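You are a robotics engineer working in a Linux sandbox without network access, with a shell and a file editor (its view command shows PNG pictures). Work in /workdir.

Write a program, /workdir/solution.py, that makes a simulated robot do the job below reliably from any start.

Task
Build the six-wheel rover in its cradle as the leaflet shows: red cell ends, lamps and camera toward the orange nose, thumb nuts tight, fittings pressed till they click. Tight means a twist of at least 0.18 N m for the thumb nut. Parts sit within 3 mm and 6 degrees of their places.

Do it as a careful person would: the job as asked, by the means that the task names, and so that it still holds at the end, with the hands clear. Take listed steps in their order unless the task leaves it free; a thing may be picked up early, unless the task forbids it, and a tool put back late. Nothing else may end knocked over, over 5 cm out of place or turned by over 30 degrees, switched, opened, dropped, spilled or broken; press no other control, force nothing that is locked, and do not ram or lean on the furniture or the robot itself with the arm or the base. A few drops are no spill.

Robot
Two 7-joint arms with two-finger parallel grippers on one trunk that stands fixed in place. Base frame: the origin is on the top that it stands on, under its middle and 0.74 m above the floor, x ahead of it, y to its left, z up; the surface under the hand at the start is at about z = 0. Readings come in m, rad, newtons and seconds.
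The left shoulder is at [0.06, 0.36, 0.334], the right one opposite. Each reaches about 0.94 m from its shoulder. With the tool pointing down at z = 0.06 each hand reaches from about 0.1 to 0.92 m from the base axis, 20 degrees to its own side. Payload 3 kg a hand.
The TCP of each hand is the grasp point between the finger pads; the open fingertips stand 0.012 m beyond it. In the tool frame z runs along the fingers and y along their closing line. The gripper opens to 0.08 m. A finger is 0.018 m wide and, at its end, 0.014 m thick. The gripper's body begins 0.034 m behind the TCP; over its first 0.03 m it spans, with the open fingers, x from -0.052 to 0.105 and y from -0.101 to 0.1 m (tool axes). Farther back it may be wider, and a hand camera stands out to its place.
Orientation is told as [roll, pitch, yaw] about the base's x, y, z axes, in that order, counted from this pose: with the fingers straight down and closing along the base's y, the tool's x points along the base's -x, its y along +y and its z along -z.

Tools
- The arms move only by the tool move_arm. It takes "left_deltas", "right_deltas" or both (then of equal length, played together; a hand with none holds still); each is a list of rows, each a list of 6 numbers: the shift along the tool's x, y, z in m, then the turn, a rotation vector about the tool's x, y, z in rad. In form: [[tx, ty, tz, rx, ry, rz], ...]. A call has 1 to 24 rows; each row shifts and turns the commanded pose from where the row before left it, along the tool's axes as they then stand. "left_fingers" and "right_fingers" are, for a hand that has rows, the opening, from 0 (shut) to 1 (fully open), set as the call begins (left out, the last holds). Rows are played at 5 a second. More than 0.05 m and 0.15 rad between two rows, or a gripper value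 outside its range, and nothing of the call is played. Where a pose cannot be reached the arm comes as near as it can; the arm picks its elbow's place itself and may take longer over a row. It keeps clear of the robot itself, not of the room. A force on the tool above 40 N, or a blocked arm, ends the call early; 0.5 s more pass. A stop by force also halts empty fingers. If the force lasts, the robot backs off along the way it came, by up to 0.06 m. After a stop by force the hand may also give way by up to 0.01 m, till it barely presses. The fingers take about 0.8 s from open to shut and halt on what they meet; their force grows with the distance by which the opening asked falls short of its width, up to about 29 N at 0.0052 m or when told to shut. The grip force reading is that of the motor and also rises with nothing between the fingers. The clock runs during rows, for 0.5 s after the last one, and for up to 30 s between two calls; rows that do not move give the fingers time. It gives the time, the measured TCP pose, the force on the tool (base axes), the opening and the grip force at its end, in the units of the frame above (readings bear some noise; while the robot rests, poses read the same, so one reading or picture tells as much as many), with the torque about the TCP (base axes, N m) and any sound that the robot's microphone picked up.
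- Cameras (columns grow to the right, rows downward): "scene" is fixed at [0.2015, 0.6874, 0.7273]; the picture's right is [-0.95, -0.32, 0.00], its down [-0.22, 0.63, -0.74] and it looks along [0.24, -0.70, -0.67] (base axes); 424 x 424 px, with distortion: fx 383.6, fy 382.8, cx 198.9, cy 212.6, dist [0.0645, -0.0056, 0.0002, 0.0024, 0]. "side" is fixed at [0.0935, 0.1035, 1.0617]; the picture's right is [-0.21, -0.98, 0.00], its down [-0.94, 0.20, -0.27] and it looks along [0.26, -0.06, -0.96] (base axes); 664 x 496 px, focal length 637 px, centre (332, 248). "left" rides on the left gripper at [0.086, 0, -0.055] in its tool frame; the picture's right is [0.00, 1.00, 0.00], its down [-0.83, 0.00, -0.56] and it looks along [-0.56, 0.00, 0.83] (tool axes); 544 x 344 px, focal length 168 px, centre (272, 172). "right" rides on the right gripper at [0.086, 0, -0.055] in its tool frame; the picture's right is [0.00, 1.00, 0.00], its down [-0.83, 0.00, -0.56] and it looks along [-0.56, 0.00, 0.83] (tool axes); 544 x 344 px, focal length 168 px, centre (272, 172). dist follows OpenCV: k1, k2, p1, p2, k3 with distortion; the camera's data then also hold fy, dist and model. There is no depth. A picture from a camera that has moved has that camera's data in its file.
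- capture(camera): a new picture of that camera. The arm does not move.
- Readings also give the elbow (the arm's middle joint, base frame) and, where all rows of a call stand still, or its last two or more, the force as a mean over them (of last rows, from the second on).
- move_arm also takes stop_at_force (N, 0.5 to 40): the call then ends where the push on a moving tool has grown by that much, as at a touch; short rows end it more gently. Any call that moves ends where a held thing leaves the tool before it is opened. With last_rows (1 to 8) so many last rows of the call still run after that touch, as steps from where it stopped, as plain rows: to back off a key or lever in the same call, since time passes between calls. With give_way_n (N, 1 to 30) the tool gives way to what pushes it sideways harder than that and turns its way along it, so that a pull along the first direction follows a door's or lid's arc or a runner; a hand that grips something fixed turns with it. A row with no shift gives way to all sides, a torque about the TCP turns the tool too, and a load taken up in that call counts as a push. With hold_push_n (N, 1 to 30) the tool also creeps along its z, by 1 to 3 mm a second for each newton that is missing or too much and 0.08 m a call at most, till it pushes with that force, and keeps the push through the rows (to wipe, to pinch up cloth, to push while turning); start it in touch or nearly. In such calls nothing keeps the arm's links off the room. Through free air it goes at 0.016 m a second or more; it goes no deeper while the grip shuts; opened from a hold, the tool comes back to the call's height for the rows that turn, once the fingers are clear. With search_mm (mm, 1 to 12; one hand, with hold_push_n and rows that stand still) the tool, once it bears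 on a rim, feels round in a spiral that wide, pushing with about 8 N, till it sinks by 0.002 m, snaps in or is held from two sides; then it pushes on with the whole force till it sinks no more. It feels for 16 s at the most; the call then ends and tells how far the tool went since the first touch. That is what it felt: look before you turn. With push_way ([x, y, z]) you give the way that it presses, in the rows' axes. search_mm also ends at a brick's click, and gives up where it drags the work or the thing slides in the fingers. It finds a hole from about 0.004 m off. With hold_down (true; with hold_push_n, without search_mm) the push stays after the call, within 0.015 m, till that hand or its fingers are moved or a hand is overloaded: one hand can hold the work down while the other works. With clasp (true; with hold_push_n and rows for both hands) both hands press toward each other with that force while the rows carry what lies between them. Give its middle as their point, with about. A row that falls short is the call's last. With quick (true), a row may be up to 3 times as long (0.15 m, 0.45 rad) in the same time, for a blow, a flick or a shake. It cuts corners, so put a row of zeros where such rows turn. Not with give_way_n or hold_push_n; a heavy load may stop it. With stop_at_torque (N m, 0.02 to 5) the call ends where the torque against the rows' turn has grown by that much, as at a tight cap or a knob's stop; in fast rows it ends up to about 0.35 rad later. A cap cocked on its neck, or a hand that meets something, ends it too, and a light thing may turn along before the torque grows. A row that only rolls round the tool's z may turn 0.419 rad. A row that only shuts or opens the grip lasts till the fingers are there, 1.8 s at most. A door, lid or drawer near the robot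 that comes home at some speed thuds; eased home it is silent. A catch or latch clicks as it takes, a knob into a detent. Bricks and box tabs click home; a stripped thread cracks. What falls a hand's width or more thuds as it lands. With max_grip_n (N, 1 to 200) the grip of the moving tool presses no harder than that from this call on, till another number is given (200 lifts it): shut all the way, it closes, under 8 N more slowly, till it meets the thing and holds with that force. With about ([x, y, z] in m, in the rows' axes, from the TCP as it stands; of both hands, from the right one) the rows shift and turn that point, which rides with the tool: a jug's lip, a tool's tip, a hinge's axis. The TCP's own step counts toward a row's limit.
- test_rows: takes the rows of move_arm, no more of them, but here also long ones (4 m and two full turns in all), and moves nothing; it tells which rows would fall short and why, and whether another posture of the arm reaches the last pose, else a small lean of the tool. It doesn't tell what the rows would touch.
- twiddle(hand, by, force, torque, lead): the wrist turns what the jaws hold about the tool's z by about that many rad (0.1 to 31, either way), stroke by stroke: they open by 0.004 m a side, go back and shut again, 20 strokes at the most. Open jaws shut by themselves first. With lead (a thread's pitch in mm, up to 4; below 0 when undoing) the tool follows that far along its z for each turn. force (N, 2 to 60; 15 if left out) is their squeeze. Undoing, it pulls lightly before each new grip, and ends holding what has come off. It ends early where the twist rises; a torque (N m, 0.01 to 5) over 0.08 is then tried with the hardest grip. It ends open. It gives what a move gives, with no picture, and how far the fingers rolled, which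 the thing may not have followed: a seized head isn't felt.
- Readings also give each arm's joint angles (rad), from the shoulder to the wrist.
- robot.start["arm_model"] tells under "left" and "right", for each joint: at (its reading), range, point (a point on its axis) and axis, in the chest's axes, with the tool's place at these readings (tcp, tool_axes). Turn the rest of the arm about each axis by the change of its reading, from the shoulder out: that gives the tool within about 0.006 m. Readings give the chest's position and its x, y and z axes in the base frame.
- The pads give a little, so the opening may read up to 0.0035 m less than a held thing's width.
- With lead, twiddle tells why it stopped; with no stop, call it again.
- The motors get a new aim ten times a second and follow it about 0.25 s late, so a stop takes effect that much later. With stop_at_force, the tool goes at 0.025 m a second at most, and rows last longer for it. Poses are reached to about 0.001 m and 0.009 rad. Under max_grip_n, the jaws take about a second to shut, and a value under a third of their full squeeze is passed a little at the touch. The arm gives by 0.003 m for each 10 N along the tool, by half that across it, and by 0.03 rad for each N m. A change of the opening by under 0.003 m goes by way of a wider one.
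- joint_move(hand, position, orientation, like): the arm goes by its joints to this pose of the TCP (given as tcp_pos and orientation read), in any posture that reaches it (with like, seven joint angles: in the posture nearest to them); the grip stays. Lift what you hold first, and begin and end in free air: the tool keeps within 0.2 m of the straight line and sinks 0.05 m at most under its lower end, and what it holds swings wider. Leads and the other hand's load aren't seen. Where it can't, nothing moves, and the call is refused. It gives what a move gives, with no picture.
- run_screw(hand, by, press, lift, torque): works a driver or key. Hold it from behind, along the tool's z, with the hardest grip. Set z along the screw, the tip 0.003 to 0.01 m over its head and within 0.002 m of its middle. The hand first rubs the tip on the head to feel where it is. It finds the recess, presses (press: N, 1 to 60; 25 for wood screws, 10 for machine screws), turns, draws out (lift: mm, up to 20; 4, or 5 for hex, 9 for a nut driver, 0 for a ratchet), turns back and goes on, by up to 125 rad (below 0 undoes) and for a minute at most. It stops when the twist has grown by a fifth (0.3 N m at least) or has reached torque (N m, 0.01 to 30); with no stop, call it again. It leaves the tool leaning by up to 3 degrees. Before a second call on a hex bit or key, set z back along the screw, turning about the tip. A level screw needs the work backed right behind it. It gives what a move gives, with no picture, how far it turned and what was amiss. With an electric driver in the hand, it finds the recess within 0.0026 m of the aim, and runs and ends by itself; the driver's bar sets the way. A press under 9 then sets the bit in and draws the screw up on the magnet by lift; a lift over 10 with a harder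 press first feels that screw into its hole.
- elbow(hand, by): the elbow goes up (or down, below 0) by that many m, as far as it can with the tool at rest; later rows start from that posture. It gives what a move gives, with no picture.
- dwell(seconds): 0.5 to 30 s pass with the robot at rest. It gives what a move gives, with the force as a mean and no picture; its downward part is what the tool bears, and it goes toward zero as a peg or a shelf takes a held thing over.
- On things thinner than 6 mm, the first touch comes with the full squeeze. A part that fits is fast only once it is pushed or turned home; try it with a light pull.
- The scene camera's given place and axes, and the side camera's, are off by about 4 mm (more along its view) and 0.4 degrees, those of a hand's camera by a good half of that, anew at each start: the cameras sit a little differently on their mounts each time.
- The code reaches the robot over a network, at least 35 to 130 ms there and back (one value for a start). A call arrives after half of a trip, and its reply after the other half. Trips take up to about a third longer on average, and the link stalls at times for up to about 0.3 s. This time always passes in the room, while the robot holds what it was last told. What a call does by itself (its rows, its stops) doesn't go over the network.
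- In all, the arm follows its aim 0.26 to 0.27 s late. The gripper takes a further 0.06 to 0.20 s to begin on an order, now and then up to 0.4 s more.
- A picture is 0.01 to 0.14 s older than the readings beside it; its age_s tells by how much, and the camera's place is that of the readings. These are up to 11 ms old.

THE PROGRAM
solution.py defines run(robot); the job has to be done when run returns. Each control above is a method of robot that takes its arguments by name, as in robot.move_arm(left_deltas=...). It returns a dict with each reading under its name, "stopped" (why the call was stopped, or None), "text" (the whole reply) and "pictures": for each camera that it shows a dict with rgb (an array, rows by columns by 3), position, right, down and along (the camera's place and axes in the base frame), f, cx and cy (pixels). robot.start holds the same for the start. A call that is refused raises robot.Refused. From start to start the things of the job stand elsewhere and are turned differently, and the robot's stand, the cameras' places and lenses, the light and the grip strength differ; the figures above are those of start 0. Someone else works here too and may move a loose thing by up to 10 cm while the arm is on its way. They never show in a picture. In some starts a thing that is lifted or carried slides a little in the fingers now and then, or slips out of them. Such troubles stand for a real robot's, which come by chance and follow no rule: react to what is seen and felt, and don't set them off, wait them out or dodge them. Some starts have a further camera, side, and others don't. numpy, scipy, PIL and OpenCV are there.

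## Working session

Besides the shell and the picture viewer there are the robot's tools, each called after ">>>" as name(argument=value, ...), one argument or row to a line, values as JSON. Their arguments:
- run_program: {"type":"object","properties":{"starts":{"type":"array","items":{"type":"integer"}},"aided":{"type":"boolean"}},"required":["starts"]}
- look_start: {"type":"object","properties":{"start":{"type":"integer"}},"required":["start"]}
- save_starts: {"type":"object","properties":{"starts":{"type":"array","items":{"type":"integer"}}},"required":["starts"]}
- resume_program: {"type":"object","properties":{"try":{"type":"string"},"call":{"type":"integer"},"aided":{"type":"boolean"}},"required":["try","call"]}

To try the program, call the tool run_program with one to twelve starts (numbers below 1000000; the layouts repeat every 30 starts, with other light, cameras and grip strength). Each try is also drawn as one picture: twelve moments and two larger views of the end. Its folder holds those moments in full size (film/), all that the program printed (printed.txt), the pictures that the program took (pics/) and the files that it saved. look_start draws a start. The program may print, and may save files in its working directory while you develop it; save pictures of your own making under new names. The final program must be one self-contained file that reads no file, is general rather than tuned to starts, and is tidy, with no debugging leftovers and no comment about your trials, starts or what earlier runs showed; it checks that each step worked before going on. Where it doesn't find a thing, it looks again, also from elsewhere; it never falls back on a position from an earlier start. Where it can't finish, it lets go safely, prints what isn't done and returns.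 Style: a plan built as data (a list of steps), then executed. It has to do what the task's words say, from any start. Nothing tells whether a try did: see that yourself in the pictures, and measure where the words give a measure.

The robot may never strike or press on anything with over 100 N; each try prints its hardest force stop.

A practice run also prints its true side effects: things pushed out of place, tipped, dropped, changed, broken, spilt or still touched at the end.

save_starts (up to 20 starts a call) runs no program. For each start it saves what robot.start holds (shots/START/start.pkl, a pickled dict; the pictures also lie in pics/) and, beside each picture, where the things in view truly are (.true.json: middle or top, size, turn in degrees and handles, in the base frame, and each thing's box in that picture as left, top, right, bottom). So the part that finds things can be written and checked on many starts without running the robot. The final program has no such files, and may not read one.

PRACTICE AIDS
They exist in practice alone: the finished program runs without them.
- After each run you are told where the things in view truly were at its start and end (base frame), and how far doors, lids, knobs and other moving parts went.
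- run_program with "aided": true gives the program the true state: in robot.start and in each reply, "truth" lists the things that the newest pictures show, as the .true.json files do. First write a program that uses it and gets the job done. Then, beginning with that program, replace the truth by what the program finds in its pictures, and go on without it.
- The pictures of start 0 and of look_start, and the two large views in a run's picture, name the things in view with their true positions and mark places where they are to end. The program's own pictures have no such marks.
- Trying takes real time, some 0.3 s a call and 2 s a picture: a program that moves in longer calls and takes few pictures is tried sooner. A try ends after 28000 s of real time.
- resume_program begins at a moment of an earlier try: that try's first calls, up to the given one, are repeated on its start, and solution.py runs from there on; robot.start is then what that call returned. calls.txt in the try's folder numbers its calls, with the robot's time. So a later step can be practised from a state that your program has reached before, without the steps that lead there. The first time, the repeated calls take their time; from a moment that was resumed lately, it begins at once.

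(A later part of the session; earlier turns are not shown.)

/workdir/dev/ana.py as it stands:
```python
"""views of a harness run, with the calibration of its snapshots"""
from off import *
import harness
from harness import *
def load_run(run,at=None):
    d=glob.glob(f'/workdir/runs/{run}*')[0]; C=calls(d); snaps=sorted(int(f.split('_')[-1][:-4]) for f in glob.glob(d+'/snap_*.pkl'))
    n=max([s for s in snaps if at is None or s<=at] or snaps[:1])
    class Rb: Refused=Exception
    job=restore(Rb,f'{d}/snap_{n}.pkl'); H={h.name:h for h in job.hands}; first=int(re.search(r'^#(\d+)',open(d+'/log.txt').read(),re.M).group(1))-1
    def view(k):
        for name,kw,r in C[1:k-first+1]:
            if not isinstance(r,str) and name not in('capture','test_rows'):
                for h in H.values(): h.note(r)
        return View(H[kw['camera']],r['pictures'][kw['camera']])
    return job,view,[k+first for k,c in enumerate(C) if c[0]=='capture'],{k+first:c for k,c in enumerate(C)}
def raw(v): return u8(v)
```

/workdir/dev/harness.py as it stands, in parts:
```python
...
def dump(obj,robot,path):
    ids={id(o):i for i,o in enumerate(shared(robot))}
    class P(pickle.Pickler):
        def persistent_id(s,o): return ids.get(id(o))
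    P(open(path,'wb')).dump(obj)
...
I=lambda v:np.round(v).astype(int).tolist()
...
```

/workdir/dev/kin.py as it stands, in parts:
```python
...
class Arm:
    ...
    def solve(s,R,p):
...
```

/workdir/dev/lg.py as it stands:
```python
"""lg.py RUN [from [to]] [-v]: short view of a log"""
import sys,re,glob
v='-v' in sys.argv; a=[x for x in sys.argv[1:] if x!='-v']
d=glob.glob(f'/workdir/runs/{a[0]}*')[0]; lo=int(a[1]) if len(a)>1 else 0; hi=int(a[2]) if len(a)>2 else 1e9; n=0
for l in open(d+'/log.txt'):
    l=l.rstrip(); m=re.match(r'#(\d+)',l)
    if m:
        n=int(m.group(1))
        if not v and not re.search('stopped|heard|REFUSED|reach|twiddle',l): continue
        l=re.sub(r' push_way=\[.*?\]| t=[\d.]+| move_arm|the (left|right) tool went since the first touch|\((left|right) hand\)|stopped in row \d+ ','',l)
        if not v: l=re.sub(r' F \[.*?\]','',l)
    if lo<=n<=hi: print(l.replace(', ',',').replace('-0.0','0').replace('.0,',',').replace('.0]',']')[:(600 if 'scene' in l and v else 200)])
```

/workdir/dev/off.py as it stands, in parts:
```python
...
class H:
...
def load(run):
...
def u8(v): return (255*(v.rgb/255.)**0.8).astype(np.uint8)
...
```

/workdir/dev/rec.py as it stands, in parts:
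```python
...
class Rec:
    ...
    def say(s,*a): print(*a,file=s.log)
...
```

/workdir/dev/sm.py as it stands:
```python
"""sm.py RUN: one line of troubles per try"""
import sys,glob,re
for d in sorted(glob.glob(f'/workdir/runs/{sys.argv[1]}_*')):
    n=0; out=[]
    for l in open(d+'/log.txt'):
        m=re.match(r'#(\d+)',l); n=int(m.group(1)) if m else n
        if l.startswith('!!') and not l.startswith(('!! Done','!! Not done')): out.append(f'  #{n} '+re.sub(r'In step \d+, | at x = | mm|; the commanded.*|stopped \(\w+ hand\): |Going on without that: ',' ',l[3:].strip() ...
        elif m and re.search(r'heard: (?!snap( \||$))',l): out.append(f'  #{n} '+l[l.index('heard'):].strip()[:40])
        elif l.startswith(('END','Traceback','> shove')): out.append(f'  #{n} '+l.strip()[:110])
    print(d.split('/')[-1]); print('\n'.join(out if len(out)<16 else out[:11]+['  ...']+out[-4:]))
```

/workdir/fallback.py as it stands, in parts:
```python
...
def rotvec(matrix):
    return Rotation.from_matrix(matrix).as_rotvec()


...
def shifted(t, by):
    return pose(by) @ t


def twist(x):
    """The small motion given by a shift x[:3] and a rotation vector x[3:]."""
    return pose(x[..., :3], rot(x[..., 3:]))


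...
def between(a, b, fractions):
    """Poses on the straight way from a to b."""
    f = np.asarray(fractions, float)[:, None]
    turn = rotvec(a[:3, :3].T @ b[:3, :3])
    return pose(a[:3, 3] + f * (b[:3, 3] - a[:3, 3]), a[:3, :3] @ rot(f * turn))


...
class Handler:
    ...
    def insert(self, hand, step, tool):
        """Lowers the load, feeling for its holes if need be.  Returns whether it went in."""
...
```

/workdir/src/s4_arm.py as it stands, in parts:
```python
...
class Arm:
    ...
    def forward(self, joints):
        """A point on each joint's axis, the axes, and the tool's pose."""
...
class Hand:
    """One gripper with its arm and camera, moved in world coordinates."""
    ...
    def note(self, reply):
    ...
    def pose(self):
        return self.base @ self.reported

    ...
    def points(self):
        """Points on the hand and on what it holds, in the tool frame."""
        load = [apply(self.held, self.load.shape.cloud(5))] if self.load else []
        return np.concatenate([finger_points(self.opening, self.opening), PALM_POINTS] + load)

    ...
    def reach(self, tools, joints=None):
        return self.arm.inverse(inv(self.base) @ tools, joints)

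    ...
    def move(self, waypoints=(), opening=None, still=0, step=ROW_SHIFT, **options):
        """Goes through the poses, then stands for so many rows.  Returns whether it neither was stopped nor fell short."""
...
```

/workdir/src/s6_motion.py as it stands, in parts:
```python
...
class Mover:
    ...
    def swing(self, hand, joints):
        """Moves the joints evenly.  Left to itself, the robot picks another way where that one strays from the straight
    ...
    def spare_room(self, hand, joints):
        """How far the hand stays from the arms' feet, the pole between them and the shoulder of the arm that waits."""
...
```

```bash
cd /workdir && python dev/sm.py 028 | cut -c1-170; cat /tmp/t35.py 2>/dev/null || cat dev/t35.py; cat dev/rec.py
```

```text
028_start0
  #66  cell 40 : the fingers did not get down to the cell.
  #82  cell 40 : the fingers did not get down to the cell.
  #94  cell 40 : the right hand was stopped: stopped in row 1 (right hand): the held thing left the tool 
  #613 Traceback (most recent call last):
  #613 END done 1 troubles 4 t=868 cpu 52 mem 285 CRASH RecursionError: maximum recursion depth exceeded
028_start1
  #84  cell -40 : the fingers did not get down to the cell.
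  #90  cell -40 : things have been moved.
  #126  blue wheel 70 : the left hand did not arrive (stopped in row 1 (left hand): the held thing left the tool 
  #248 > shove yellow wheel right c=3.17 tilt 20 w=0.0 g=[-7, 110, 7] at [-381, -99, 27] up [-0.15 -0.    0.99] [-34,
  #263  yellow wheel 0 : things have been moved.
  #280  yellow wheel 0 : there is no free way for the right hand.
  #280  yellow wheel 0 : there is no free way for the right hand.
  #280  yellow wheel 0 : there is no free way for the right hand.
  #280  yellow wheel 0 : there is no free way for the right hand.
  #280  yellow wheel 0 : there is no free way for the right hand.
  #280  yellow wheel 0 : there is no free way for the right hand.
  ...
  #280 Giving up: step 4, yellow wheel 0  does not succeed.
  #280  there is no free way for the right hand
  #281  the right hand did not arrive (right hand out of reach, approached as far as the arm can: row 1 (row 1: the arm would meet the ot
  #281 END done 7 troubles 25 t=459 cpu 84 mem 281 Going on without that: the right hand did not arrive (right hand o
028_start11
  #658 Traceback (most recent call last):
  #658 END done 4 troubles 1 t=979 cpu 53 mem 281 CRASH RecursionError: maximum recursion depth exceeded
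028_start14
  #225  yellow wheel -70 : the right hand did not arrive (stopped in row 4 (right hand): the force on the tool passed its limit at 44 N (
  #226  the right hand did not arrive (right hand out of reach, approached as far as the arm can: row 1 (row 1: the arm would meet the ot
  #227  the right hand did not arrive (right hand out of reach, approached as far as the arm can: row 1 (row 1: the arm would meet the ot
  #228  the right hand did not arrive (right hand out of reach, approached as far as the arm can: row 1 (row 1: the arm would meet the ot
  #228  yellow wheel -70 : no camera gets to look there.
  #229  the right hand did not arrive (right hand out of reach, approached as far as the arm can: row 1 (row 1: the arm would meet the ot
  #230  the right hand did not arrive (right hand out of reach, approached as far as the arm can: row 1 (row 1: the arm would meet the ot
  #231  the right hand did not arrive (right hand out of reach, approached as far as the arm can: row 1 (row 1: the arm would meet the ot
  #231  yellow wheel -70 : no camera gets to look there.
  #232  the right hand did not arrive (right hand out of reach, approached as far as the arm can: row 1 (row 1: the arm would meet the ot
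  #233  the right hand did not arrive (right hand out of reach, approached as far as the arm can: row 1 (row 1: the arm would meet the ot
  ...
  #282  yellow wheel -70 : no camera gets to look there.
  #282 Giving up: step 4, yellow wheel -70  does not succeed.
  #283  the right hand did not arrive (right hand out of reach, approached as far as the arm can: row 1 (row 1: the arm would meet the ot
  #283 END done 6 troubles 79 t=405 cpu 65 mem 284 Going on without that: the right hand did not arrive (right hand o
028_start2
  #79 > shove cell right c=6.30 tilt 20 w=0.0 g=[86, 12, 25] at [-359, -154, 9] up [ 0.02 -0.07  1.  ] [0, -36, 0]
  #99  the right hand did not arrive (right hand out of reach, approached as far as the arm can: row 4 (row 4: the arm would meet the ot
  #99  there is no free way for the right hand
  #99  there is no free way for the right hand
  #99  no camera gets to look there
  #99  there is no free way for the right hand
  #99  there is no free way for the right hand
  #99  there is no free way for the right hand
  #99  no camera gets to look there
  #99  there is no free way for the right hand
  #99  there is no free way for the right hand
  ...
  #99  there is no free way for the right hand
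  #99  no camera gets to look there
  #99 Traceback (most recent call last):
  #99 END done 1 troubles 33 t=174 cpu 56 mem 284 CRASH AttributeError: 'float' object has no attribute 'clip'
028_start3
  #221  yellow wheel 0 : there is no free way for the left hand.
  #304  lamp bar 128 : things have been moved.
  #400 > shove thumb nut left c=1.11 tilt 40 w=0.0 g=[61, -72, 19] at [-291, 11, 10] up [-0.02 -0.02  1.  ] [72, 0, 0
  #416 > shove thumb nut left c=4.05 tilt 40 w=0.0 g=[-91, 14, 18] at [-283, 10, 10] up [-0.01 -0.01  1.  ] [72, 0, 0
  #430 > shove thumb nut right c=3.22 tilt 20 w=0.0 g=[39, 51, 18] at [-388, 9, 10] up [0.01 0.   1.  ] [-36, 0, 0]
  #448 > shove thumb nut right c=19.53 tilt 40 w=0.0 g=[2, 75, 11] at [-385, 49, 7] up [-0.53  0.21  0.82] [0, 36, 0]
  #475  thumb nut -96 : the fingers shut to 0  on the thumb nut.
  #497  thumb nut -96 : things have been moved.
  #497  there is no free way for the right hand
  #497  there is no free way for the right hand
  #506  the left hand did not arrive (left hand out of reach, approached as far as the arm can: row 3 (row 3: the arm would meet the robo
  ...
  #569  thumb nut -96 : no camera gets to look there.
  #569 Giving up: step 7, thumb nut -96  does not succeed.
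  #569  there is no free way for the right hand
  #569 END done 12 troubles 83 t=1056 cpu 117 mem 280 Going on without that: there is no free way for the right hand
028_start4
  #61  cell 40 : there is no free way for the right hand.
  #72  cell 40 : there is no free way for the right hand.
  #79 > shove cell left c=0.93 tilt 20 w=0.0 g=[-123, -2, 25] at [-295, 152, 10] up [0.   0.11 0.99] [51, 51, 0]
  #96  cell 40 : things have been moved.
  #128  cell -40 : there is no free way for the right hand.
  #138  cell -40 : there is no free way for the right hand.
  #149  cell -40 : there is no free way for the right hand.
  #160  cell -40 : there is no free way for the right hand.
  #171  cell -40 : there is no free way for the right hand.
  #182  cell -40 : there is no free way for the right hand.
  #193  cell -40 : there is no free way for the right hand.
  ...
  #324  cell -40 : there is no free way for the right hand.
  #335  cell -40 : there is no free way for the right hand.
  #335 Giving up: step 2, cell -40  does not succeed.
  #339 END done 1 troubles 24 t=539 cpu 87 mem 280 Giving up: step 2, cell at x = -40 mm does not succeed.
028_start6
  #152  blue wheel -70 : the right hand did not arrive (stopped in row 1 (right hand): the force on the tool changed by as much as was as
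  #618 END done 19 troubles 1 t=1279 cpu 83 mem 280
from ana import *
from scipy.optimize import least_squares
job,view,pics,C=load_run('024_start11',135); L,R=job.hands
D,RP=pickle.load(open('/tmp/D.pkl','rb'))
T=np.array([d[0] for d in D]); Q=np.array([d[1] for d in D]); c=np.array([d[2] for d in D]); sh=np.array([d[3] for d in D])
LP,AX,_=L.arm.forward(Q); tp=lambda x,y,z:apply(T,np.array([[x,y,z]],float))[:,0]
def seg(a,b,n=9): return a[...,None,:]+np.linspace(0,1,n)[:,None]*(b-a)[...,None,:]
def m1(x):
    o=RP[0]+x[:3]
    d=lambda P:np.linalg.norm(P-o,axis=-1).min(-1)
    return np.min([d(seg(LP[:,3],LP[:,5]))-x[3],d(seg(LP[:,5]+x[4]*AX[:,5],LP[:,5]+x[5]*AX[:,5]))-x[6],d(seg(tp(0,0,-x[7]),tp(0,0,-100)))-x[8]],0)
def m2(x):
    d=lambda P:np.linalg.norm((P-RP[0])[...,:2]-x[:2],axis=-1).min(-1)
    return np.min([d(seg(tp(0,-x[2],-70),tp(0,x[2],-70)))-x[3],d(seg(tp(0,0,-207),tp(0,0,-60)))-x[4],d(tp(86,0,-55)[:,None])-x[5],d(tp(0,0,0)[:,None])-x[6]],0)
for f,cl,x0 in ((m1,1,[60,30,0,140,-30,30,150,240,150.]),(m2,2,[0,0,60,120,150,120,100.])):
    def res(x): m=f(x); return np.r_[np.where(c==cl,m+sh*0.7,np.minimum(m+sh,0)),0.03*(x-x0)]
    r=least_squares(res,x0,loss='soft_l1',f_scale=3); print(r.x.round(),np.percentile(r.fun[:len(c)][c==cl],[0,10,25,50,75,90,100]).round(),np.sort(r.fun[:len(c)][c!=cl])[:5].round())
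old=np.array([job.mover.crowding(L,T)]).ravel(); print([np.percentile(old[c==k],[0,25,50,75,100]).round(2) for k in (0,1,2)])
def m3(x):
    o=RP[0]+(x[0],0,x[1]); d=lambda P:np.linalg.norm(P-o,axis=-1).min(-1)
    return np.min([d(seg(LP[:,5]+x[2]*AX[:,5],LP[:,5]-x[2]*AX[:,5],2))-x[3],d(seg(tp(0,0,-210),tp(0,0,-70),3))-x[4]],0)
x0=[18,5,50,150,177.]
def res(x): m=m3(x); return np.r_[np.where(c==1,m+sh*0.7,np.minimum(m+sh,0)),0.03*(x-x0)]
r=least_squares(res,x0,loss='soft_l1',f_scale=3); m=m3(r.x); print(r.x.round(),[np.percentile(m[c==k],[0,10,25,50,75,90,100]).round() for k in (0,1)])
"""development recorder: logs every call with its reply"""
import pickle,time,os,sys,numpy as np
STD=('left_','right_','chest','time_s','left joints','right joints')
def extra(r): return ' | '.join(l for l in r['text'].split('\n') if not l.startswith(STD+('stops so far',))).replace('the force on the tool changed by as much as was asked; the commanded pose now lies on the row\'s line, as far along as the tool got','force')
class Rec:
    def __init__(s,robot,verbose=True):
        s.robot=robot; s.start=robot.start; s.Refused=robot.Refused; s.f=open('calls.pkl','wb'); s.n=0; s.npic=0; s.log=open('log.txt','w',buffering=1); s.t0=time.time(); s.t=0
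        pickle.dump(('start',{},robot.start),s.f)
    def say(s,*a): print(*a,file=s.log)
    def __getattr__(s,name):
        fn=getattr(s.robot,name)
        def call(**kw):
            s.n+=1
            try: r=fn(**kw)
            except s.Refused as e:
                pickle.dump((name,kw,str(e)),s.f); s.say(f'#{s.n} {name} REFUSED',e); raise
            pickle.dump((name,kw,r),s.f); s.f.flush(); s.last=r
            if name=='capture': s.say(f'#{s.n} pic {s.npic}',kw['camera']); s.npic+=1; return r
            if name=='test_rows': s.say(f'#{s.n} test',r['text'][:200].replace('\n',' | ')); return r
            s.t=r['time_s']; h=kw.get('hand') or ('left' if 'left_deltas' in kw else 'right' if 'right_deltas' in kw else getattr(s,'h','left')); s.h=h
            o=' '.join(f'{k}={len(v) if k.endswith("deltas") else np.round(v,3).tolist()}' for k,v in kw.items() if k not in('hand','like','position','orientation'))
            s.say(f'#{s.n} t={r["time_s"]} {name} {o.replace("_deltas","").replace(h+"_fingers","f")} ->',np.round(np.array(r[h+'_tcp_pos'])*1000,1).tolist(),'F',r[h+'_ft_force'],'op %.1f'%(1000*r[h+'_opening']),extra(r))
            return r
        return call
def calls(d):
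    f=open(d+'/calls.pkl','rb'); out=[]
    while True:
        try: out.append(pickle.load(f))
        except (EOFError,pickle.UnpicklingError): return out
```

```bash
cd /workdir && cat > /tmp/c1.py <<'EOF'
import sys; sys.path.insert(0,'/workdir/dev')
from ana import *
def show(run,lo,hi):
    job,view,pics,C=load_run(run,lo); H={h.name:h for h in job.hands}
    print(run,'base origin in world',H['left'].base[:3,3].round())
    for k in range(lo,hi+1):
        name,kw,r=C[k]
        if isinstance(r,str) or name in('capture','test_rows'): continue
        hn=kw.get('hand') or ('left' if 'left_deltas' in kw else 'right'); h=H[hn]; h.note(r)
        P,A,T=h.arm.forward(h.joints[None])
        print(k,name[:5],hn[0],len(kw.get(hn+'_deltas',[])),I(h.reported[:3,3]),'z',h.reported[:3,2].round(2),'q',h.joints.round(1),'el',I(P[0,3]),'sp %.0f'%job.mover.spare_room(h,h.joints[None])[0],(h.stopped or '')[-60:] if h.stopped and 'reach' not in h.stopped else re.findall(r'\(row.*?\)',h.stopped or ''))
show('028_start14',216,227); show('028_start1',270,281); show('028_start2',90,99); show('028_start3',490,507)
EOF
python /tmp/c1.py 2>&1 | cut -c1-220
```

```text
028_start14 base origin in world [ 101. -349.   -0.]
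216 joint r 0 [345, 275, 93] z [-0.61  0.35 -0.71] q [0.9 0.8 0.2 1.5 0.8 1.  1. ] el [240, -132, 483] sp 146 []
219 move_ r 7 [293, 308, 137] z [ 0.    0.01 -1.  ] q [ 0.7  0.8  0.7  1.5 -0.6  1.   2.1] el [235, -138, 498] sp 29 []
221 move_ r 1 [293, 307, 137] z [-0.    0.01 -1.  ] q [ 0.7  0.8  0.7  1.5 -0.6  1.   2.1] el [235, -138, 498] sp 29 []
223 move_ r 4 [279, 306, 99] z [-0.13 -0.06 -0.99] q [ 0.7  1.   0.7  1.4 -0.6  1.1  2.1] el [254, -129, 460] sp 23 []
224 move_ r 4 [266, 306, 78] z [-0.18 -0.09 -0.98] q [ 0.7  1.1  0.8  1.4 -0.6  1.1  2.1] el [261, -124, 438] sp 13 []
225 move_ r 4 [264, 307, 78] z [-0.19 -0.08 -0.98] q [ 0.7  1.   0.8  1.4 -0.6  1.1  2.1] el [258, -123, 440] sp 13  after the stop); the commanded pose is now the measured one
226 move_ r 1 [264, 307, 78] z [-0.19 -0.09 -0.98] q [ 0.7  1.1  0.8  1.4 -0.6  1.1  2. ] el [257, -122, 439] sp 12 ['(row 1: the arm would meet the other arm; short by 0.024 m and 0.0 rad)']
227 move_ r 1 [264, 307, 78] z [-0.19 -0.09 -0.98] q [ 0.7  1.1  0.8  1.4 -0.6  1.1  2. ] el [257, -122, 439] sp 12 ['(row 1: the arm would meet the other arm; short by 0.025 m and 0.0 rad)']
028_start1 base origin in world [ 101. -349.   -0.]
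270 move_ r 1 [264, 307, 77] z [-0.19 -0.09 -0.98] q [ 0.7  1.1  0.8  1.4 -0.6  1.1  2. ] el [257, -122, 439] sp 12 ['(row 1: the arm would meet the other arm; short by 0.025 m and 0.0 rad)']
271 move_ r 1 [264, 307, 77] z [-0.19 -0.09 -0.98] q [ 0.7  1.1  0.8  1.4 -0.6  1.1  2. ] el [257, -122, 439] sp 12 ['(row 1: the arm would meet the other arm; short by 0.025 m and 0.0 rad)']
272 move_ r 1 [264, 307, 77] z [-0.19 -0.09 -0.98] q [ 0.7  1.1  0.8  1.4 -0.6  1.1  2. ] el [257, -122, 439] sp 12 ['(row 1: the arm would meet the other arm; short by 0.025 m and 0.0 rad)']
273 move_ r 1 [264, 307, 77] z [-0.19 -0.09 -0.98] q [ 0.7  1.1  0.8  1.4 -0.6  1.1  2. ] el [257, -122, 439] sp 12 ['(row 1: the arm would meet the other arm; short by 0.024 m and 0.0 rad)']
274 move_ r 1 [264, 307, 77] z [-0.19 -0.09 -0.98] q [ 0.7  1.1  0.8  1.4 -0.6  1.1  2. ] el [257, -122, 439] sp 12 ['(row 1: the arm would meet the other arm; short by 0.025 m and 0.0 rad)']
275 move_ r 1 [264, 307, 77] z [-0.19 -0.09 -0.98] q [ 0.7  1.1  0.8  1.4 -0.6  1.1  2. ] el [257, -122, 439] sp 12 ['(row 1: the arm would meet the other arm; short by 0.026 m and 0.0 rad)']
276 move_ r 1 [264, 307, 77] z [-0.19 -0.09 -0.98] q [ 0.7  1.1  0.8  1.4 -0.6  1.1  2. ] el [257, -122, 439] sp 12 ['(row 1: the arm would meet the other arm; short by 0.023 m and 0.0 rad)']
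277 move_ r 1 [264, 307, 77] z [-0.19 -0.09 -0.98] q [ 0.7  1.1  0.8  1.4 -0.6  1.1  2. ] el [257, -122, 439] sp 12 ['(row 1: the arm would meet the other arm; short by 0.025 m and 0.0 rad)']
278 move_ r 1 [264, 307, 77] z [-0.19 -0.09 -0.98] q [ 0.7  1.1  0.8  1.4 -0.6  1.1  2. ] el [257, -122, 439] sp 12 ['(row 1: the arm would meet the other arm; short by 0.026 m and 0.0 rad)']
279 move_ r 1 [264, 307, 77] z [-0.19 -0.09 -0.98] q [ 0.7  1.1  0.8  1.4 -0.6  1.1  2. ] el [257, -122, 439] sp 12 ['(row 1: the arm would meet the other arm; short by 0.026 m and 0.0 rad)']
280 move_ r 1 [264, 307, 77] z [-0.19 -0.09 -0.98] q [ 0.7  1.1  0.8  1.4 -0.6  1.1  2. ] el [257, -122, 439] sp 12 ['(row 1: the arm would meet the other arm; short by 0.026 m and 0.0 rad)']
281 move_ r 1 [264, 307, 77] z [-0.19 -0.09 -0.98] q [ 0.7  1.1  0.8  1.4 -0.6  1.1  2. ] el [257, -122, 439] sp 12 ['(row 1: the arm would meet the other arm; short by 0.025 m and 0.0 rad)']
028_start2 base origin in world [  51. -350.   -0.]
90 joint r 0 [272, 341, 93] z [-0.36  0.61 -0.7 ] q [1.  0.8 0.3 1.7 1.2 0.5 1.2] el [193, -112, 499] sp 56 []
91 move_ r 2 [272, 341, 69] z [-0.36  0.61 -0.71] q [1.  0.8 0.3 1.6 1.2 0.4 1.2] el [197, -105, 485] sp 56 []
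93 move_ r 1 [271, 340, 93] z [-0.35  0.61 -0.71] q [1.  0.8 0.3 1.7 1.2 0.5 1.2] el [192, -112, 500] sp 55 []
94 joint r 0 [281, 384, 186] z [-0.34  0.19 -0.92] q [1.1 0.9 0.1 1.2 0.4 1.1 1.6] el [177, -89, 474] sp 48 []
97 move_ r 14 [273, 372, 184] z [-0.25  0.24 -0.94] q [ 0.7  0.9  0.8  1.4 -0.4  0.9  0.6] el [251, -135, 473] sp 45 []
98 move_ r 7 [247, 360, 154] z [-0.24  0.21 -0.95] q [ 0.5  1.1  1.1  1.4 -0.8  1.   0.1] el [290, -149, 432] sp -8 []
99 move_ r 4 [215, 351, 118] z [-0.26  0.13 -0.96] q [ 0.5  1.4  1.3  1.4 -1.1  1.1  0.1] el [305, -147, 373] sp -35 ['(row 4: the arm would meet the other arm; short by 0.008 m and 0.035 rad)']
028_start3 base origin in world [ -49. -350.    0.]
490 joint r 0 [318, -270, 143] z [-0.36 -0.61 -0.7 ] q [ 0.6 -0.  -0.   2.7 -0.4  1.2 -0.2] el [130, -317, 650] sp 128 []
492 joint r 0 [450, -253, 142] z [ 0.   -0.71 -0.71] q [ 0.6  0.2 -0.1  2.4 -0.7  1.1 -0.5] el [175, -291, 632] sp 211 []
494 joint r 0 [606, -345, 186] z [-0.  0. -1.] q [ 0.   0.2 -0.   2.2  0.   0.7 -0.5] el [203, -355, 627] sp 342 []
496 joint r 0 [515, -161, 186] z [-0. -0. -1.] q [ 0.4  0.1  0.   2.4 -0.   0.7 -0.6] el [157, -318, 643] sp 300 []
498 joint r 0 [460, -513, 302] z [-0. -0. -1.] q [-0.4 -0.3  0.   2.5  0.   1.  -0.4] el [40, -351, 660] sp 221 []
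499 joint r 0 [201, -660, 380] z [ 0.  0. -1.] q [-1.1 -0.7 -0.   2.6 -0.   1.3 -0.1] el [-9, -230, 625] sp 116 []
500 joint l 0 [464, 318, 302] z [ 0.  0. -1.] q [ 0.1 -0.4 -0.   2.6 -0.   1.  -1. ] el [14, 365, 657] sp 202 []
501 joint l 0 [162, -82, 202] z [ 0.  0. -1.] q [ 1.3 -0.1  0.1  2.5  0.   0.7 -1.9] el [72, 301, 655] sp 55 []
503 move_ l 7 [59, -135, 173] z [-0. -0. -1.] q [ 0.5  0.2  1.1  2.4 -0.3  0.7 -2. ] el [122, 248, 634] sp 20 []
504 move_ l 4 [25, -140, 157] z [-0.03  0.02 -1.  ] q [ 0.4  0.5  1.3  2.3 -0.7  0.8 -1.8] el [202, 223, 595] sp 12 []
505 move_ l 4 [5, -128, 125] z [-0.02  0.09 -1.  ] q [ 0.4  0.9  1.3  2.3 -1.   1.  -1.7] el [270, 196, 523] sp -0 []
506 move_ l 4 [-11, -105, 93] z [-0.01  0.2  -0.98] q [ 0.3  1.6  1.5  2.2 -1.4  1.6 -1.6] el [335, 184, 334] sp -18 ["(row 3: the arm would meet the robot's body; short by 0.013 m and 0.035 rad)"]
507 move_ l 4 [125, -80, 138] z [ 0.07  0.29 -0.95] q [ 0.1  1.3  1.5  2.3 -1.2  1.6 -1.5] el [359, 260, 418] sp 29 []
```

```bash
cd /workdir && python dev/lg.py 028_start14 214 226 -v | cut -c1-260; cat > /tmp/c2.py <<'EOF'
import sys; sys.path.insert(0,'/workdir/dev')
from ana import *
job,view,pics,C=load_run('028_start14',216); H={h.name:h for h in job.hands}; h=H['right']
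for k in (223,224,225):
    h.note(C[k-1][2] if C[k-1][0]!='capture' else C[k-2][2]); T=h.reported
    for r in C[k][1]['right_deltas']:
        T=T@twist(np.array(r)*[1000,1000,1000,1,1,1]); print(k,I(T[:3,3]),T[:3,2].round(2),T[:3,0].round(2))
print(C[225][2]['text'][-700:])
EOF
python /tmp/c2.py
```

```text
#214 pic 60 right
  fit seat sup 0.77 [0.1,-0.6,0.5,0.8,0.2,-0.9]
  height 0.5
!! Done: step 4,yellow wheel at x = 70 mm.
== #214 step 4,yellow wheel at x = -70 mm cpu 56
#215 joint_move  -> [335.1,216.9,133.3] F [-0.2,-1.3,0.2] op 36.4
#216 joint_move  -> [345.4,275,92.7] F [0.6,-0.1,0.1] op 36.4
#217 pic 61 right
#218 joint_move REFUSED it found no way there; nothing moved
#219 right=7 -> [293.4,307.6,136.8] F [0.2,0.5,0.6] op 36.4
  posture [ 0.72  0.83  0.65  1.52 -0.57  0.98  2.06] planned [ 1.25  0.7  02  1.55  0.02  0.89  1.75]
#220 pic 62 right
  guess yellow wheel [-218,-76,38] up [-0.13  0.    0.99] m 0.95 s 0.82 lead 736
> take yellow wheel right c=1.22 tilt 12 w=56.8 g=[0,24,20] at [-211,-67,27] up [-0.13  0.    0.99]
#221 right=1 f=0.935 -> [292.9,307.3,136.6] F [0.4,0.1,-0.9] op 75.2
#222 joint_move REFUSED it found no way there; nothing moved
#223 right=4 -> [278.7,305.9,98.8] F [0.5,0.6,-0.7] op 75.2
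#224 right=4 -> [265.8,305.9,77.6] F [4.9,1.6,9.4] op 75.4
  posture [ 0.67  1.06  0.79  1.39 -0.6   1.12  2.07] planned [ 0.94  0.92  0.39  1.4  -0.19  1.05  1.86]
#225 right=4 -> [264.5,307.4,77.5] F [0.1,0.3,2] op 75.1 : the force on the tool passed its limit at 44 N (the readings are from after the stop); the commanded pose is now the measured one
!! In step 4,yellow wheel at x = -70 mm: the right hand did not arrive (stopped in row 4 (right hand): the force on the tool passed its limit at 44 N (the readings are from after the stop); the comman
== #225 step 4,yellow wheel at x = -70 mm cpu 57
#226 right=1 -> [264.4,307.1,77.6] F [-0.7,0.5,0.8] op 75.1 right hand out of reach,approached as far as the arm can: row 1 (row 1: the arm would meet the other arm; short by 0.024 m and 0.0 rad)
!! Going on without that: the right hand did not arrive (right hand out of reach,approached as far as the arm can: row 1 (row 1: the arm would meet the other arm; short by 0.024 m and 0.0 rad))Traceback (most recent call last):
  File "/tmp/c2.py", line 5, in <module>
    h.note(C[k-1][2] if C[k-1][0]!='capture' else C[k-2][2]); T=h.reported
    ~~~~~~^^^^^^^^^^^^^^^^^^^^^^^^^^^^^^^^^^^^^^^^^^^^^^^^^^
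  File "/workdir/src/s4_arm.py", line 114, in note
    self.reported = pose(1000 * reading('tcp_pos'), Rotation.from_euler('xyz', reading('orientation')).as_matrix() @ TOOL_DOWN)
                                ~~~~~~~^^^^^^^^^^^
  File "/workdir/src/s4_arm.py", line 112, in reading
    return np.array(reply[f'{self.name}_{key}'], float)
                    ~~~~~^^^^^^^^^^^^^^^^^^^^^^
TypeError: string indices must be integers, not 'str'
```

```bash
cd /workdir && cat > /tmp/c2.py <<'EOF'
import sys; sys.path.insert(0,'/workdir/dev')
from ana import *
job,view,pics,C=load_run('028_start14',216); H={h.name:h for h in job.hands}; h=H['right']
for k,p in ((223,221),(224,223),(225,224)):
    h.note(C[p][2]); T=h.reported
    for r in C[k][1]['right_deltas']:
        T=T@twist(np.array(r)*[1000,1000,1000,1,1,1]); print(k,I(T[:3,3]),T[:3,2].round(2),T[:3,0].round(2))
print(H['left'].joints)
im=np.concatenate([u8(view(217)),u8(view(220))],1); cv2.imwrite('/workdir/v/a.png',im[...,::-1])
EOF
python /tmp/c2.py; ls runs/028_start14/film | head -20
```

```text
223 [290, 307, 129] [-0.02 -0.01 -1.  ] [-0.87  0.5   0.01]
223 [286, 305, 116] [-0.06 -0.04 -1.  ] [-0.86  0.5   0.04]
223 [282, 305, 106] [-0.1  -0.05 -0.99] [-0.86  0.51  0.06]
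223 [278, 307, 99] [-0.13 -0.06 -0.99] [-0.85  0.51  0.08]
224 [275, 305, 92] [-0.14 -0.07 -0.99] [-0.85  0.51  0.09]
224 [269, 303, 82] [-0.17 -0.1  -0.98] [-0.85  0.51  0.09]
224 [265, 303, 75] [-0.18 -0.11 -0.98] [-0.85  0.51  0.1 ]
224 [264, 304, 73] [-0.2  -0.11 -0.97] [-0.85  0.51  0.11]
225 [261, 304, 71] [-0.19 -0.11 -0.98] [-0.85  0.51  0.11]
225 [255, 301, 61] [-0.2  -0.13 -0.97] [-0.85  0.51  0.11]
225 [252, 300, 57] [-0.21 -0.14 -0.97] [-0.85  0.51  0.12]
225 [253, 302, 57] [-0.22 -0.13 -0.97] [-0.85  0.51  0.12]
[-1.1  -0.73 -0.03  2.61 -0.02  1.26 -0.12]
00_0s.png
01_18s.png
02_45s.png
03_65s.png
04_114s.png
05_136s.png
06_173s.png
07_204s.png
08_241s.png
09_282s.png
10_351s.png
11_405s.png
```

View /workdir/v/a.png

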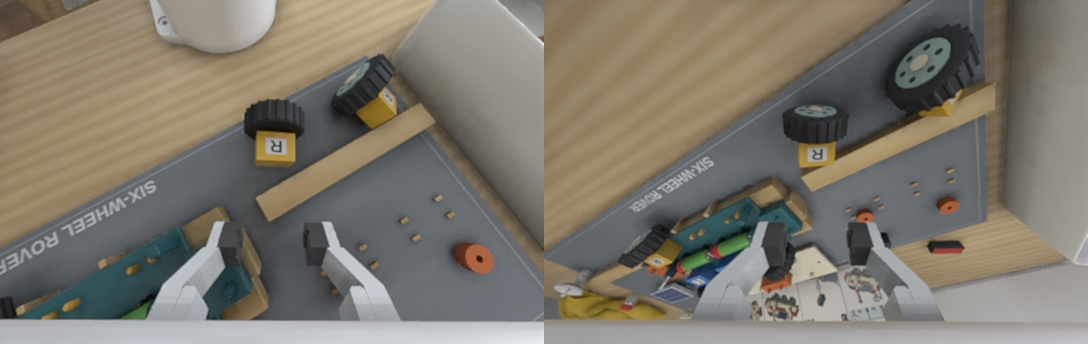

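```bash
cd /workdir && cat > /tmp/c3.py <<'EOF'
import sys; sys.path.insert(0,'/workdir/dev')
from ana import *
job,view,pics,C=load_run('028_start14',216); L,R=job.hands
for q in ([0,-0.9,0,2.0,0,1.3,0],[0,-1.0,0,2.0,0,1.5,0],[0,-1.1,0,2.2,0,1.0,0],[0,-1.2,0,2.3,0,1.6,0],[0,-1.1,0,2.0,0,2.0,0],[0,-1.3,0,2.4,0,1.0,0],[0,-0.9,0,1.6,0,2.3,0]):
    P,A,T=L.arm.forward(np.array([q],float)); print(q,'el',I(P[0,3]),'wr',I(P[0,5]),'tcp',I(T[0,:3,3]),T[0,:3,2].round(2))
print(L.arm.points.round(),L.arm.axes.round(2),L.arm.at)
# check drift model
import glob
errs=[]
for run in ('028_start14','028_start3','028_start2','028_start6'):
    job,view,pics,C=load_run(run); H={h.name:h for h in job.hands}; prev=C[0][2]
    for k in sorted(C)[1:]:
        name,kw,r=C[k]
        if isinstance(r,str) or name in('capture','test_rows'): continue
        if name=='move_arm' and not r.get('stopped') and 'reach' not in r['text']:
            hn='left' if 'left_deltas' in kw else 'right'; h=H[hn]; h.note(prev); q0=h.joints.copy(); h.note(r); q1=h.joints.copy()
            if np.abs(q1-q0).max()>0.3: errs.append((h.arm,q0,np.array(kw[hn+'_deltas']),q1))
        prev=r
pickle.dump(errs,open('/tmp/drift.pkl','wb')); print(len(errs))
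EOF
python /tmp/c3.py
cat > /tmp/c4.py <<'EOF'
import sys; sys.path.insert(0,'/workdir/dev')
from ana import *
D=pickle.load(open('/tmp/drift.pkl','rb'))
def sim(arm,q,rows,w,n=4):
    T=arm.forward(q[None])[2][0]
    for r in rows:
        G=T@twist(r*[1000,1000,1000,1,1,1])
        for t in between(T,G,np.arange(1,n+1)/n):
            P,A,now=arm.forward(q[None]); P,A,now=P[0],A[0],now[0]
            miss=np.r_[(t-now)[:3,3]/1000,0.3*rotvec(t[:3,:3]@now[:3,:3].T)]
            J=np.c_[np.cross(A,now[:3,3]-P)/1000,0.3*A].T
            q=q+(J*w).T@np.linalg.solve((J*w)@J.T+1e-5*np.eye(6),miss)
        T=G
    return q
e=np.array([np.abs(sim(a,q0,rows,np.ones(7))-q1).max() for a,q0,rows,q1 in D]); print(np.percentile(e,[10,50,75,90,100]).round(2))
for (a,q0,rows,q1),x in list(zip(D,e))[:14]: print(len(rows),q0.round(1),q1.round(1),sim(a,q0,rows,np.ones(7)).round(1))
EOF
python /tmp/c4.py
```

```text
[0, -0.9, 0, 2.0, 0, 1.3, 0] el [-136, 360, 595] wr [169, 360, 843] tcp [373, 360, 750] [ 0.68 -0.   -0.74]
[0, -1.0, 0, 2.0, 0, 1.5, 0] el [-161, 360, 574] wr [117, 360, 851] tcp [312, 360, 738] [ 0.6 -0.  -0.8]
[0, -1.1, 0, 2.2, 0, 1.0, 0] el [-184, 360, 551] wr [121, 360, 799] tcp [344, 360, 770] [ 0.86 -0.   -0.5 ]
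[0, -1.2, 0, 2.3, 0, 1.6, 0] el [-205, 360, 525] wr [100, 360, 773] tcp [268, 360, 624] [ 0.43 -0.   -0.9 ]
[0, -1.1, 0, 2.0, 0, 2.0, 0] el [-184, 360, 551] wr [65, 360, 854] tcp [200, 360, 674] [ 0.24 -0.   -0.97]
[0, -1.3, 0, 2.4, 0, 1.0, 0] el [-222, 360, 498] wr [82, 360, 746] tcp [306, 360, 717] [ 0.86 -0.   -0.5 ]
[0, -0.9, 0, 1.6, 0, 2.3, 0] el [-136, 360, 595] wr [48, 360, 942] tcp [164, 360, 749] [ 0.14 -0.   -0.99]
[[ 60. 360. 334.]
 [ 60. 360. 334.]
 [-38. 351. 634.]
 [ 40. 358. 660.]
 [413. 393. 541.]
 [413. 393. 541.]
 [500. 401. 434.]] [[ 0.    0.   -1.  ]
 [-0.1   1.    0.  ]
 [ 0.31  0.03 -0.95]
 [-0.09  1.    0.  ]
 [-0.86 -0.08  0.5 ]
 [-0.09  1.    0.  ]
 [ 0.    0.    1.  ]] [-0.1  -0.32  0.    2.41  0.    1.05 -0.09]
42
[0.01 0.02 0.25 0.71 1.32]
2 [-1.4 -0.3  1.5  2.9  0.4  0.4  1.9] [-1.8 -0.2  1.9  2.9  0.4  0.3  1.9] [-1.8 -0.2  1.9  2.9  0.3  0.3  1.9]
2 [-1.8 -0.2  1.9  2.9  0.4  0.3  1.9] [-2.3 -0.4  2.4  2.8  0.7  0.2  1.6] [-2.4 -0.4  2.5  2.8  0.6  0.2  1.7]
1 [-2.  -0.3  2.1  2.9  0.6  0.3  1.7] [-1.5 -0.4  1.6  2.9  0.6  0.5  1.7] [-1.4 -0.3  1.5  2.9  0.5  0.4  1.8]
9 [ 1.1 -0.   0.   2.7  0.5  0.7 -2.5] [ 1.  -0.   0.2  2.8 -1.5  0.2 -0.3] [ 1.  -0.   0.1  2.8 -1.5  0.2 -0.3]
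2 [ 1.  -0.   0.2  2.8 -1.5  0.2 -0.3] [ 0.9  0.2  0.2  2.7 -1.9  0.2  0.1] [ 1.   0.2  0.2  2.7 -1.9  0.2  0. ]
2 [ 0.9  0.1  0.1  2.8 -1.7  0.2 -0.1] [ 1.  -0.2  0.1  2.9 -1.2  0.2 -0.7] [ 1.  -0.2  0.1  2.9 -1.2  0.2 -0.7]
7 [ 1.  -0.2  0.1  2.9 -1.2  0.2 -0.7] [ 1.  -0.1 -0.2  2.8  0.   0.3 -1.4] [ 1.1 -0.1 -0.2  2.8  0.   0.3 -1.4]
7 [0.9 0.8 0.2 1.5 0.8 1.  1. ] [ 0.7  0.8  0.7  1.5 -0.6  1.   2.1] [ 1.4  0.7 -0.2  1.5  0.2  0.9  1.7]
6 [ 0.1  0.2  0.1  2.  -0.   1.   0.2] [ 0.1 -0.5  0.1  2.5  0.1  1.1  0.2] [ 0.1 -0.5  0.1  2.5  0.1  1.1  0.2]
6 [ 0.1  0.1  0.   2.1 -0.   1.   0.1] [ 0.1 -0.5  0.   2.5  0.   1.1  0.1] [ 0.1 -0.5  0.   2.5  0.   1.1  0.1]
2 [-0.4 -0.   0.   2.9 -1.   0.2 -1. ] [-0.3  0.2 -0.1  2.8 -1.5  0.2 -0.6] [-0.4  0.2 -0.1  2.8 -1.5  0.2 -0.6]
2 [-0.4  0.1 -0.   2.9 -1.3  0.2 -0.8] [-0.3 -0.2 -0.   3.  -0.7  0.3 -1.2] [-0.3 -0.2 -0.   3.  -0.7  0.3 -1.2]
2 [ 0.5 -0.   0.1  2.8 -0.5  0.3  1.3] [ 0.5  0.2 -0.   2.8 -0.8  0.1  1.6] [ 0.5  0.2  0.   2.8 -0.8  0.2  1.5]
2 [ 0.7  0.2  0.1  2.7 -1.   0.2  1.8] [ 0.6  0.1  0.2  2.8 -0.7  0.2  1.5] [ 0.6  0.1  0.2  2.8 -0.7  0.2  1.5]
```

```bash
cd /workdir && cp solution.py dev/stub.py && cat > dev/e5.py <<'EOF'
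import sys; sys.path.insert(0,'/workdir/dev')
from harness import *
PARKS={'A':[-1.1,-0.73,0,2.61,0,1.26,-0.12],'B':[0,-1.1,0,2.0,0,1.5,0],'C':[0.25,-1.1,0,2.0,0,1.5,0]}
def run(robot):
    rb=Rec(robot); L,R=[Hand(rb,n) for n in('left','right')]; out=[]
    for hand in (L,R):
        x,_,z=hand.reported[:3,3]; back=shifted(hand.reported,min(450-x,0)*X); hand.move([back,shifted(back,max(340-z,0)*Z)])
    def go(h,q,n):
        for p in np.linspace(h.joints,q,n+1)[1:]: h.swing(p)
    for name,qp in PARKS.items():
        go(R,np.array([0,-0.3,0,2.4,0,1.05,0]),2); go(L,np.array(qp,float),3); rb.say('park',name,L.joints.round(2))
        go(R,R.reach(pose((420,100,260),TOOL_DOWN)[None])[0][0],2)
        for y,z,yaw,tilt in [(y,z,yaw,tilt) for yaw in(0,60,140) for tilt in (0,25) for y in (0,150,280,400) for z in(130,230) if tilt==0 or z==130]:
            last=None
            for x in [400]+list(range(340,100,-20)):
                T=pose((x,y,z),rot(X*tilt*DEG)@rot(Z*yaw*DEG)@TOOL_DOWN); q,ok=R.reach(T[None])
                if not ok[0]: continue
                q=q[0]
                if last is None: go(R,q,1+int(np.abs(q-R.joints).max()/0.8)); last=q
                t0=rb.t; took=R.swing(q); dev=np.abs(R.joints-q).max()
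                out.append((name,L.joints.copy(),T,q,took,dev,R.joints.copy()))
                if not took or dev>0.15: break
            rb.say('RES',name,y,z,yaw,tilt,'x',x,took,round(dev,2))
            R.move([shifted(R.reported,(60,-40,0))])
    pickle.dump(out,open('scan.pkl','wb')); print('ok')
EOF
cat > solution.py <<'EOF'
import sys; sys.path.insert(0,'/workdir/dev')
from e5 import run
EOF
```

```text
(no output)
```

>>> run_program(
  starts=[14],
)

```text
start 14: the program ran to its end; ended at 1136 s after 1178 calls; force stops 0; side effects: none; picture: runs/029_start14/film.png
truly, at the start (base frame, m): rover deck middle [0.495, 0.1, 0.036], turned -90.0 degrees; sample canister middle [0.427, -0.318, 0.017], turned 102.0 degrees; green cell middle [0.365, 0.419, 0.019], turned -52.0 degrees; green cell middle [0.38, 0.312, 0.019], turned -63.0 degrees; yellow wheel unit middle [0.273, 0.318, 0.039], turned -121.0 degrees; yellow wheel unit middle [0.243, 0.191, 0.039], turned 47.0 degrees; yellow wheel unit middle [0.282, 0.423, 0.036], turned -55.0 degrees; blue wheel unit middle [0.258, -0.102, 0.039], turned 2.0 degrees; blue wheel unit middle [0.179, 0.026, 0.026], turned -155.0 degrees; blue wheel unit middle [0.233, -0.182, 0.039], turned -36.0 degrees; headlamp bar middle [0.572, -0.27, 0.014], turned 107.0 degrees; rear bumper middle [0.416, 0.157, 0.018], turned -1.0 degrees; thumb nut middle [0.461, 0.424, 0.017], turned 58.0 degrees; thumb nut middle [0.424, 0.315, 0.017], turned 123.0 degrees; camera mast middle [0.5, -0.08, 0.055], turned -90.0 degrees; rover camera middle [0.566, -0.182, 0.011], turned 21.0 degrees
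truly, at the end (base frame, m): rover deck middle [0.495, 0.1, 0.036], turned -90.0 degrees; sample canister middle [0.427, -0.318, 0.017], turned 102.0 degrees; green cell middle [0.365, 0.419, 0.019], turned -52.0 degrees; green cell middle [0.38, 0.312, 0.019], turned -63.0 degrees; yellow wheel unit middle [0.273, 0.318, 0.039], turned -121.0 degrees; yellow wheel unit middle [0.243, 0.191, 0.039], turned 47.0 degrees; yellow wheel unit middle [0.282, 0.423, 0.036], turned -55.0 degrees; blue wheel unit middle [0.258, -0.102, 0.039], turned 2.0 degrees; blue wheel unit middle [0.179, 0.026, 0.026], turned -155.0 degrees; blue wheel unit middle [0.233, -0.182, 0.039], turned -36.0 degrees; headlamp bar middle [0.572, -0.27, 0.014], turned 107.0 degrees; rear bumper middle [0.416, 0.157, 0.018], turned -1.0 degrees; thumb nut middle [0.461, 0.424, 0.017], turned 58.0 degrees; thumb nut middle [0.424, 0.315, 0.017], turned 123.0 degrees; camera mast middle [0.5, -0.08, 0.055], turned -90.0 degrees; rover camera middle [0.566, -0.182, 0.011], turned 21.0 degrees
ok
```

```bash
cd /workdir && cp dev/stub.py solution.py && grep park runs/029_start14/log.txt; grep RES runs/029_start14/log.txt | awk '{k=$3" "$4" "$5" "$6; r[k]=r[k]"  "$2":"$8"/"substr($9,1,1)"/"$10; if(!(k in o)){o[k]=++n; ord[n]=k}} END{for(i=1;i<=n;i++) print ord[i], r[ord[i]]}'
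```

```text
park A [-1.07 -0.73 -0.03  2.61 -0.02  1.26 -0.11]
park B [ 0.  -1.1  0.   2.   0.   1.5  0. ]
park C [ 0.25 -1.1   0.    2.   -0.    1.5   0.  ]
0 130 0 0   A:240/T/0.16  B:260/T/0.16  C:240/T/0.17
0 230 0 0   A:120/T/0.02  B:120/T/0.02  C:120/T/0.03
150 130 0 0   A:120/T/0.08  B:120/T/0.08  C:120/T/0.05
150 230 0 0   A:200/T/0.16  B:200/T/0.17  C:200/T/0.16
280 130 0 0   A:320/F/0.05  B:240/F/0.06  C:220/F/0.06
280 230 0 0   A:280/F/0.05  B:200/F/0.06  C:200/F/0.08
400 130 0 0   A:320/F/0.49  B:260/F/0.07  C:280/F/0.09
400 230 0 0   A:300/F/0.61  B:240/F/0.07  C:240/F/0.06
0 130 0 25   A:280/T/0.18  B:280/T/0.15  C:280/T/0.15
150 130 0 25   A:120/F/0.18  B:120/F/0.21  C:120/F/0.16
280 130 0 25   A:160/F/0.07  B:160/F/0.08  C:160/F/0.07
400 130 0 25   A:340/F/0.18  B:260/F/0.05  C:240/F/0.04
0 130 60 0   A:280/T/0.16  B:300/T/0.16  C:300/T/0.16
0 230 60 0   A:120/T/0.07  B:120/T/0.03  C:120/T/0.04
150 130 60 0   A:120/T/0.02  B:120/T/0.02  C:120/T/0.02
150 230 60 0   A:120/T/0.11  B:180/T/0.15  C:120/T/0.09
280 130 60 0   A:320/F/0.04  B:240/F/0.05  C:220/F/0.07
280 230 60 0   A:280/F/0.06  B:200/F/0.04  C:200/F/0.04
400 130 60 0   A:320/F/0.5  B:260/F/0.07  C:280/F/0.09
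400 230 60 0   A:300/F/0.62  B:220/F/0.05  C:240/F/0.06
0 130 60 25   A:280/T/0.19  B:280/T/0.2  C:280/T/0.2
150 130 60 25   A:120/F/0.17  B:120/F/0.17  C:120/F/0.19
280 130 60 25   A:180/F/0.05  B:180/F/0.08  C:180/F/0.09
400 130 60 25   A:340/F/0.18  B:260/F/0.04  C:240/F/0.04
0 130 140 0   A:280/T/0.16  B:280/T/0.15  C:320/T/0.15
0 230 140 0   A:120/T/0.03  B:120/T/0.02  C:120/T/0.02
150 130 140 0   A:120/T/0.01  B:120/T/0.02  C:120/T/0.01
150 230 140 0   A:120/T/0.16  B:120/T/0.15  C:120/T/0.15
280 130 140 0   A:320/F/0.05  B:240/F/0.05  C:220/F/0.05
280 230 140 0   A:240/F/0.06  B:180/F/0.04  C:140/F/0.05
400 130 140 0   A:320/F/1.08  B:260/F/0.08  C:280/F/0.11
400 230 140 0   A:300/F/0.57  B:220/F/0.06  C:200/F/0.07
0 130 140 25   A:260/T/0.21  B:280/T/0.16  C:260/T/0.21
150 130 140 25   A:120/F/0.27  B:120/F/0.12  C:120/F/0.24
280 130 140 25   A:120/F/0.05  B:120/F/0.07  C:120/F/0.09
400 130 140 25   A:340/F/0.17  B:260/F/0.05  C:240/F/0.06
```

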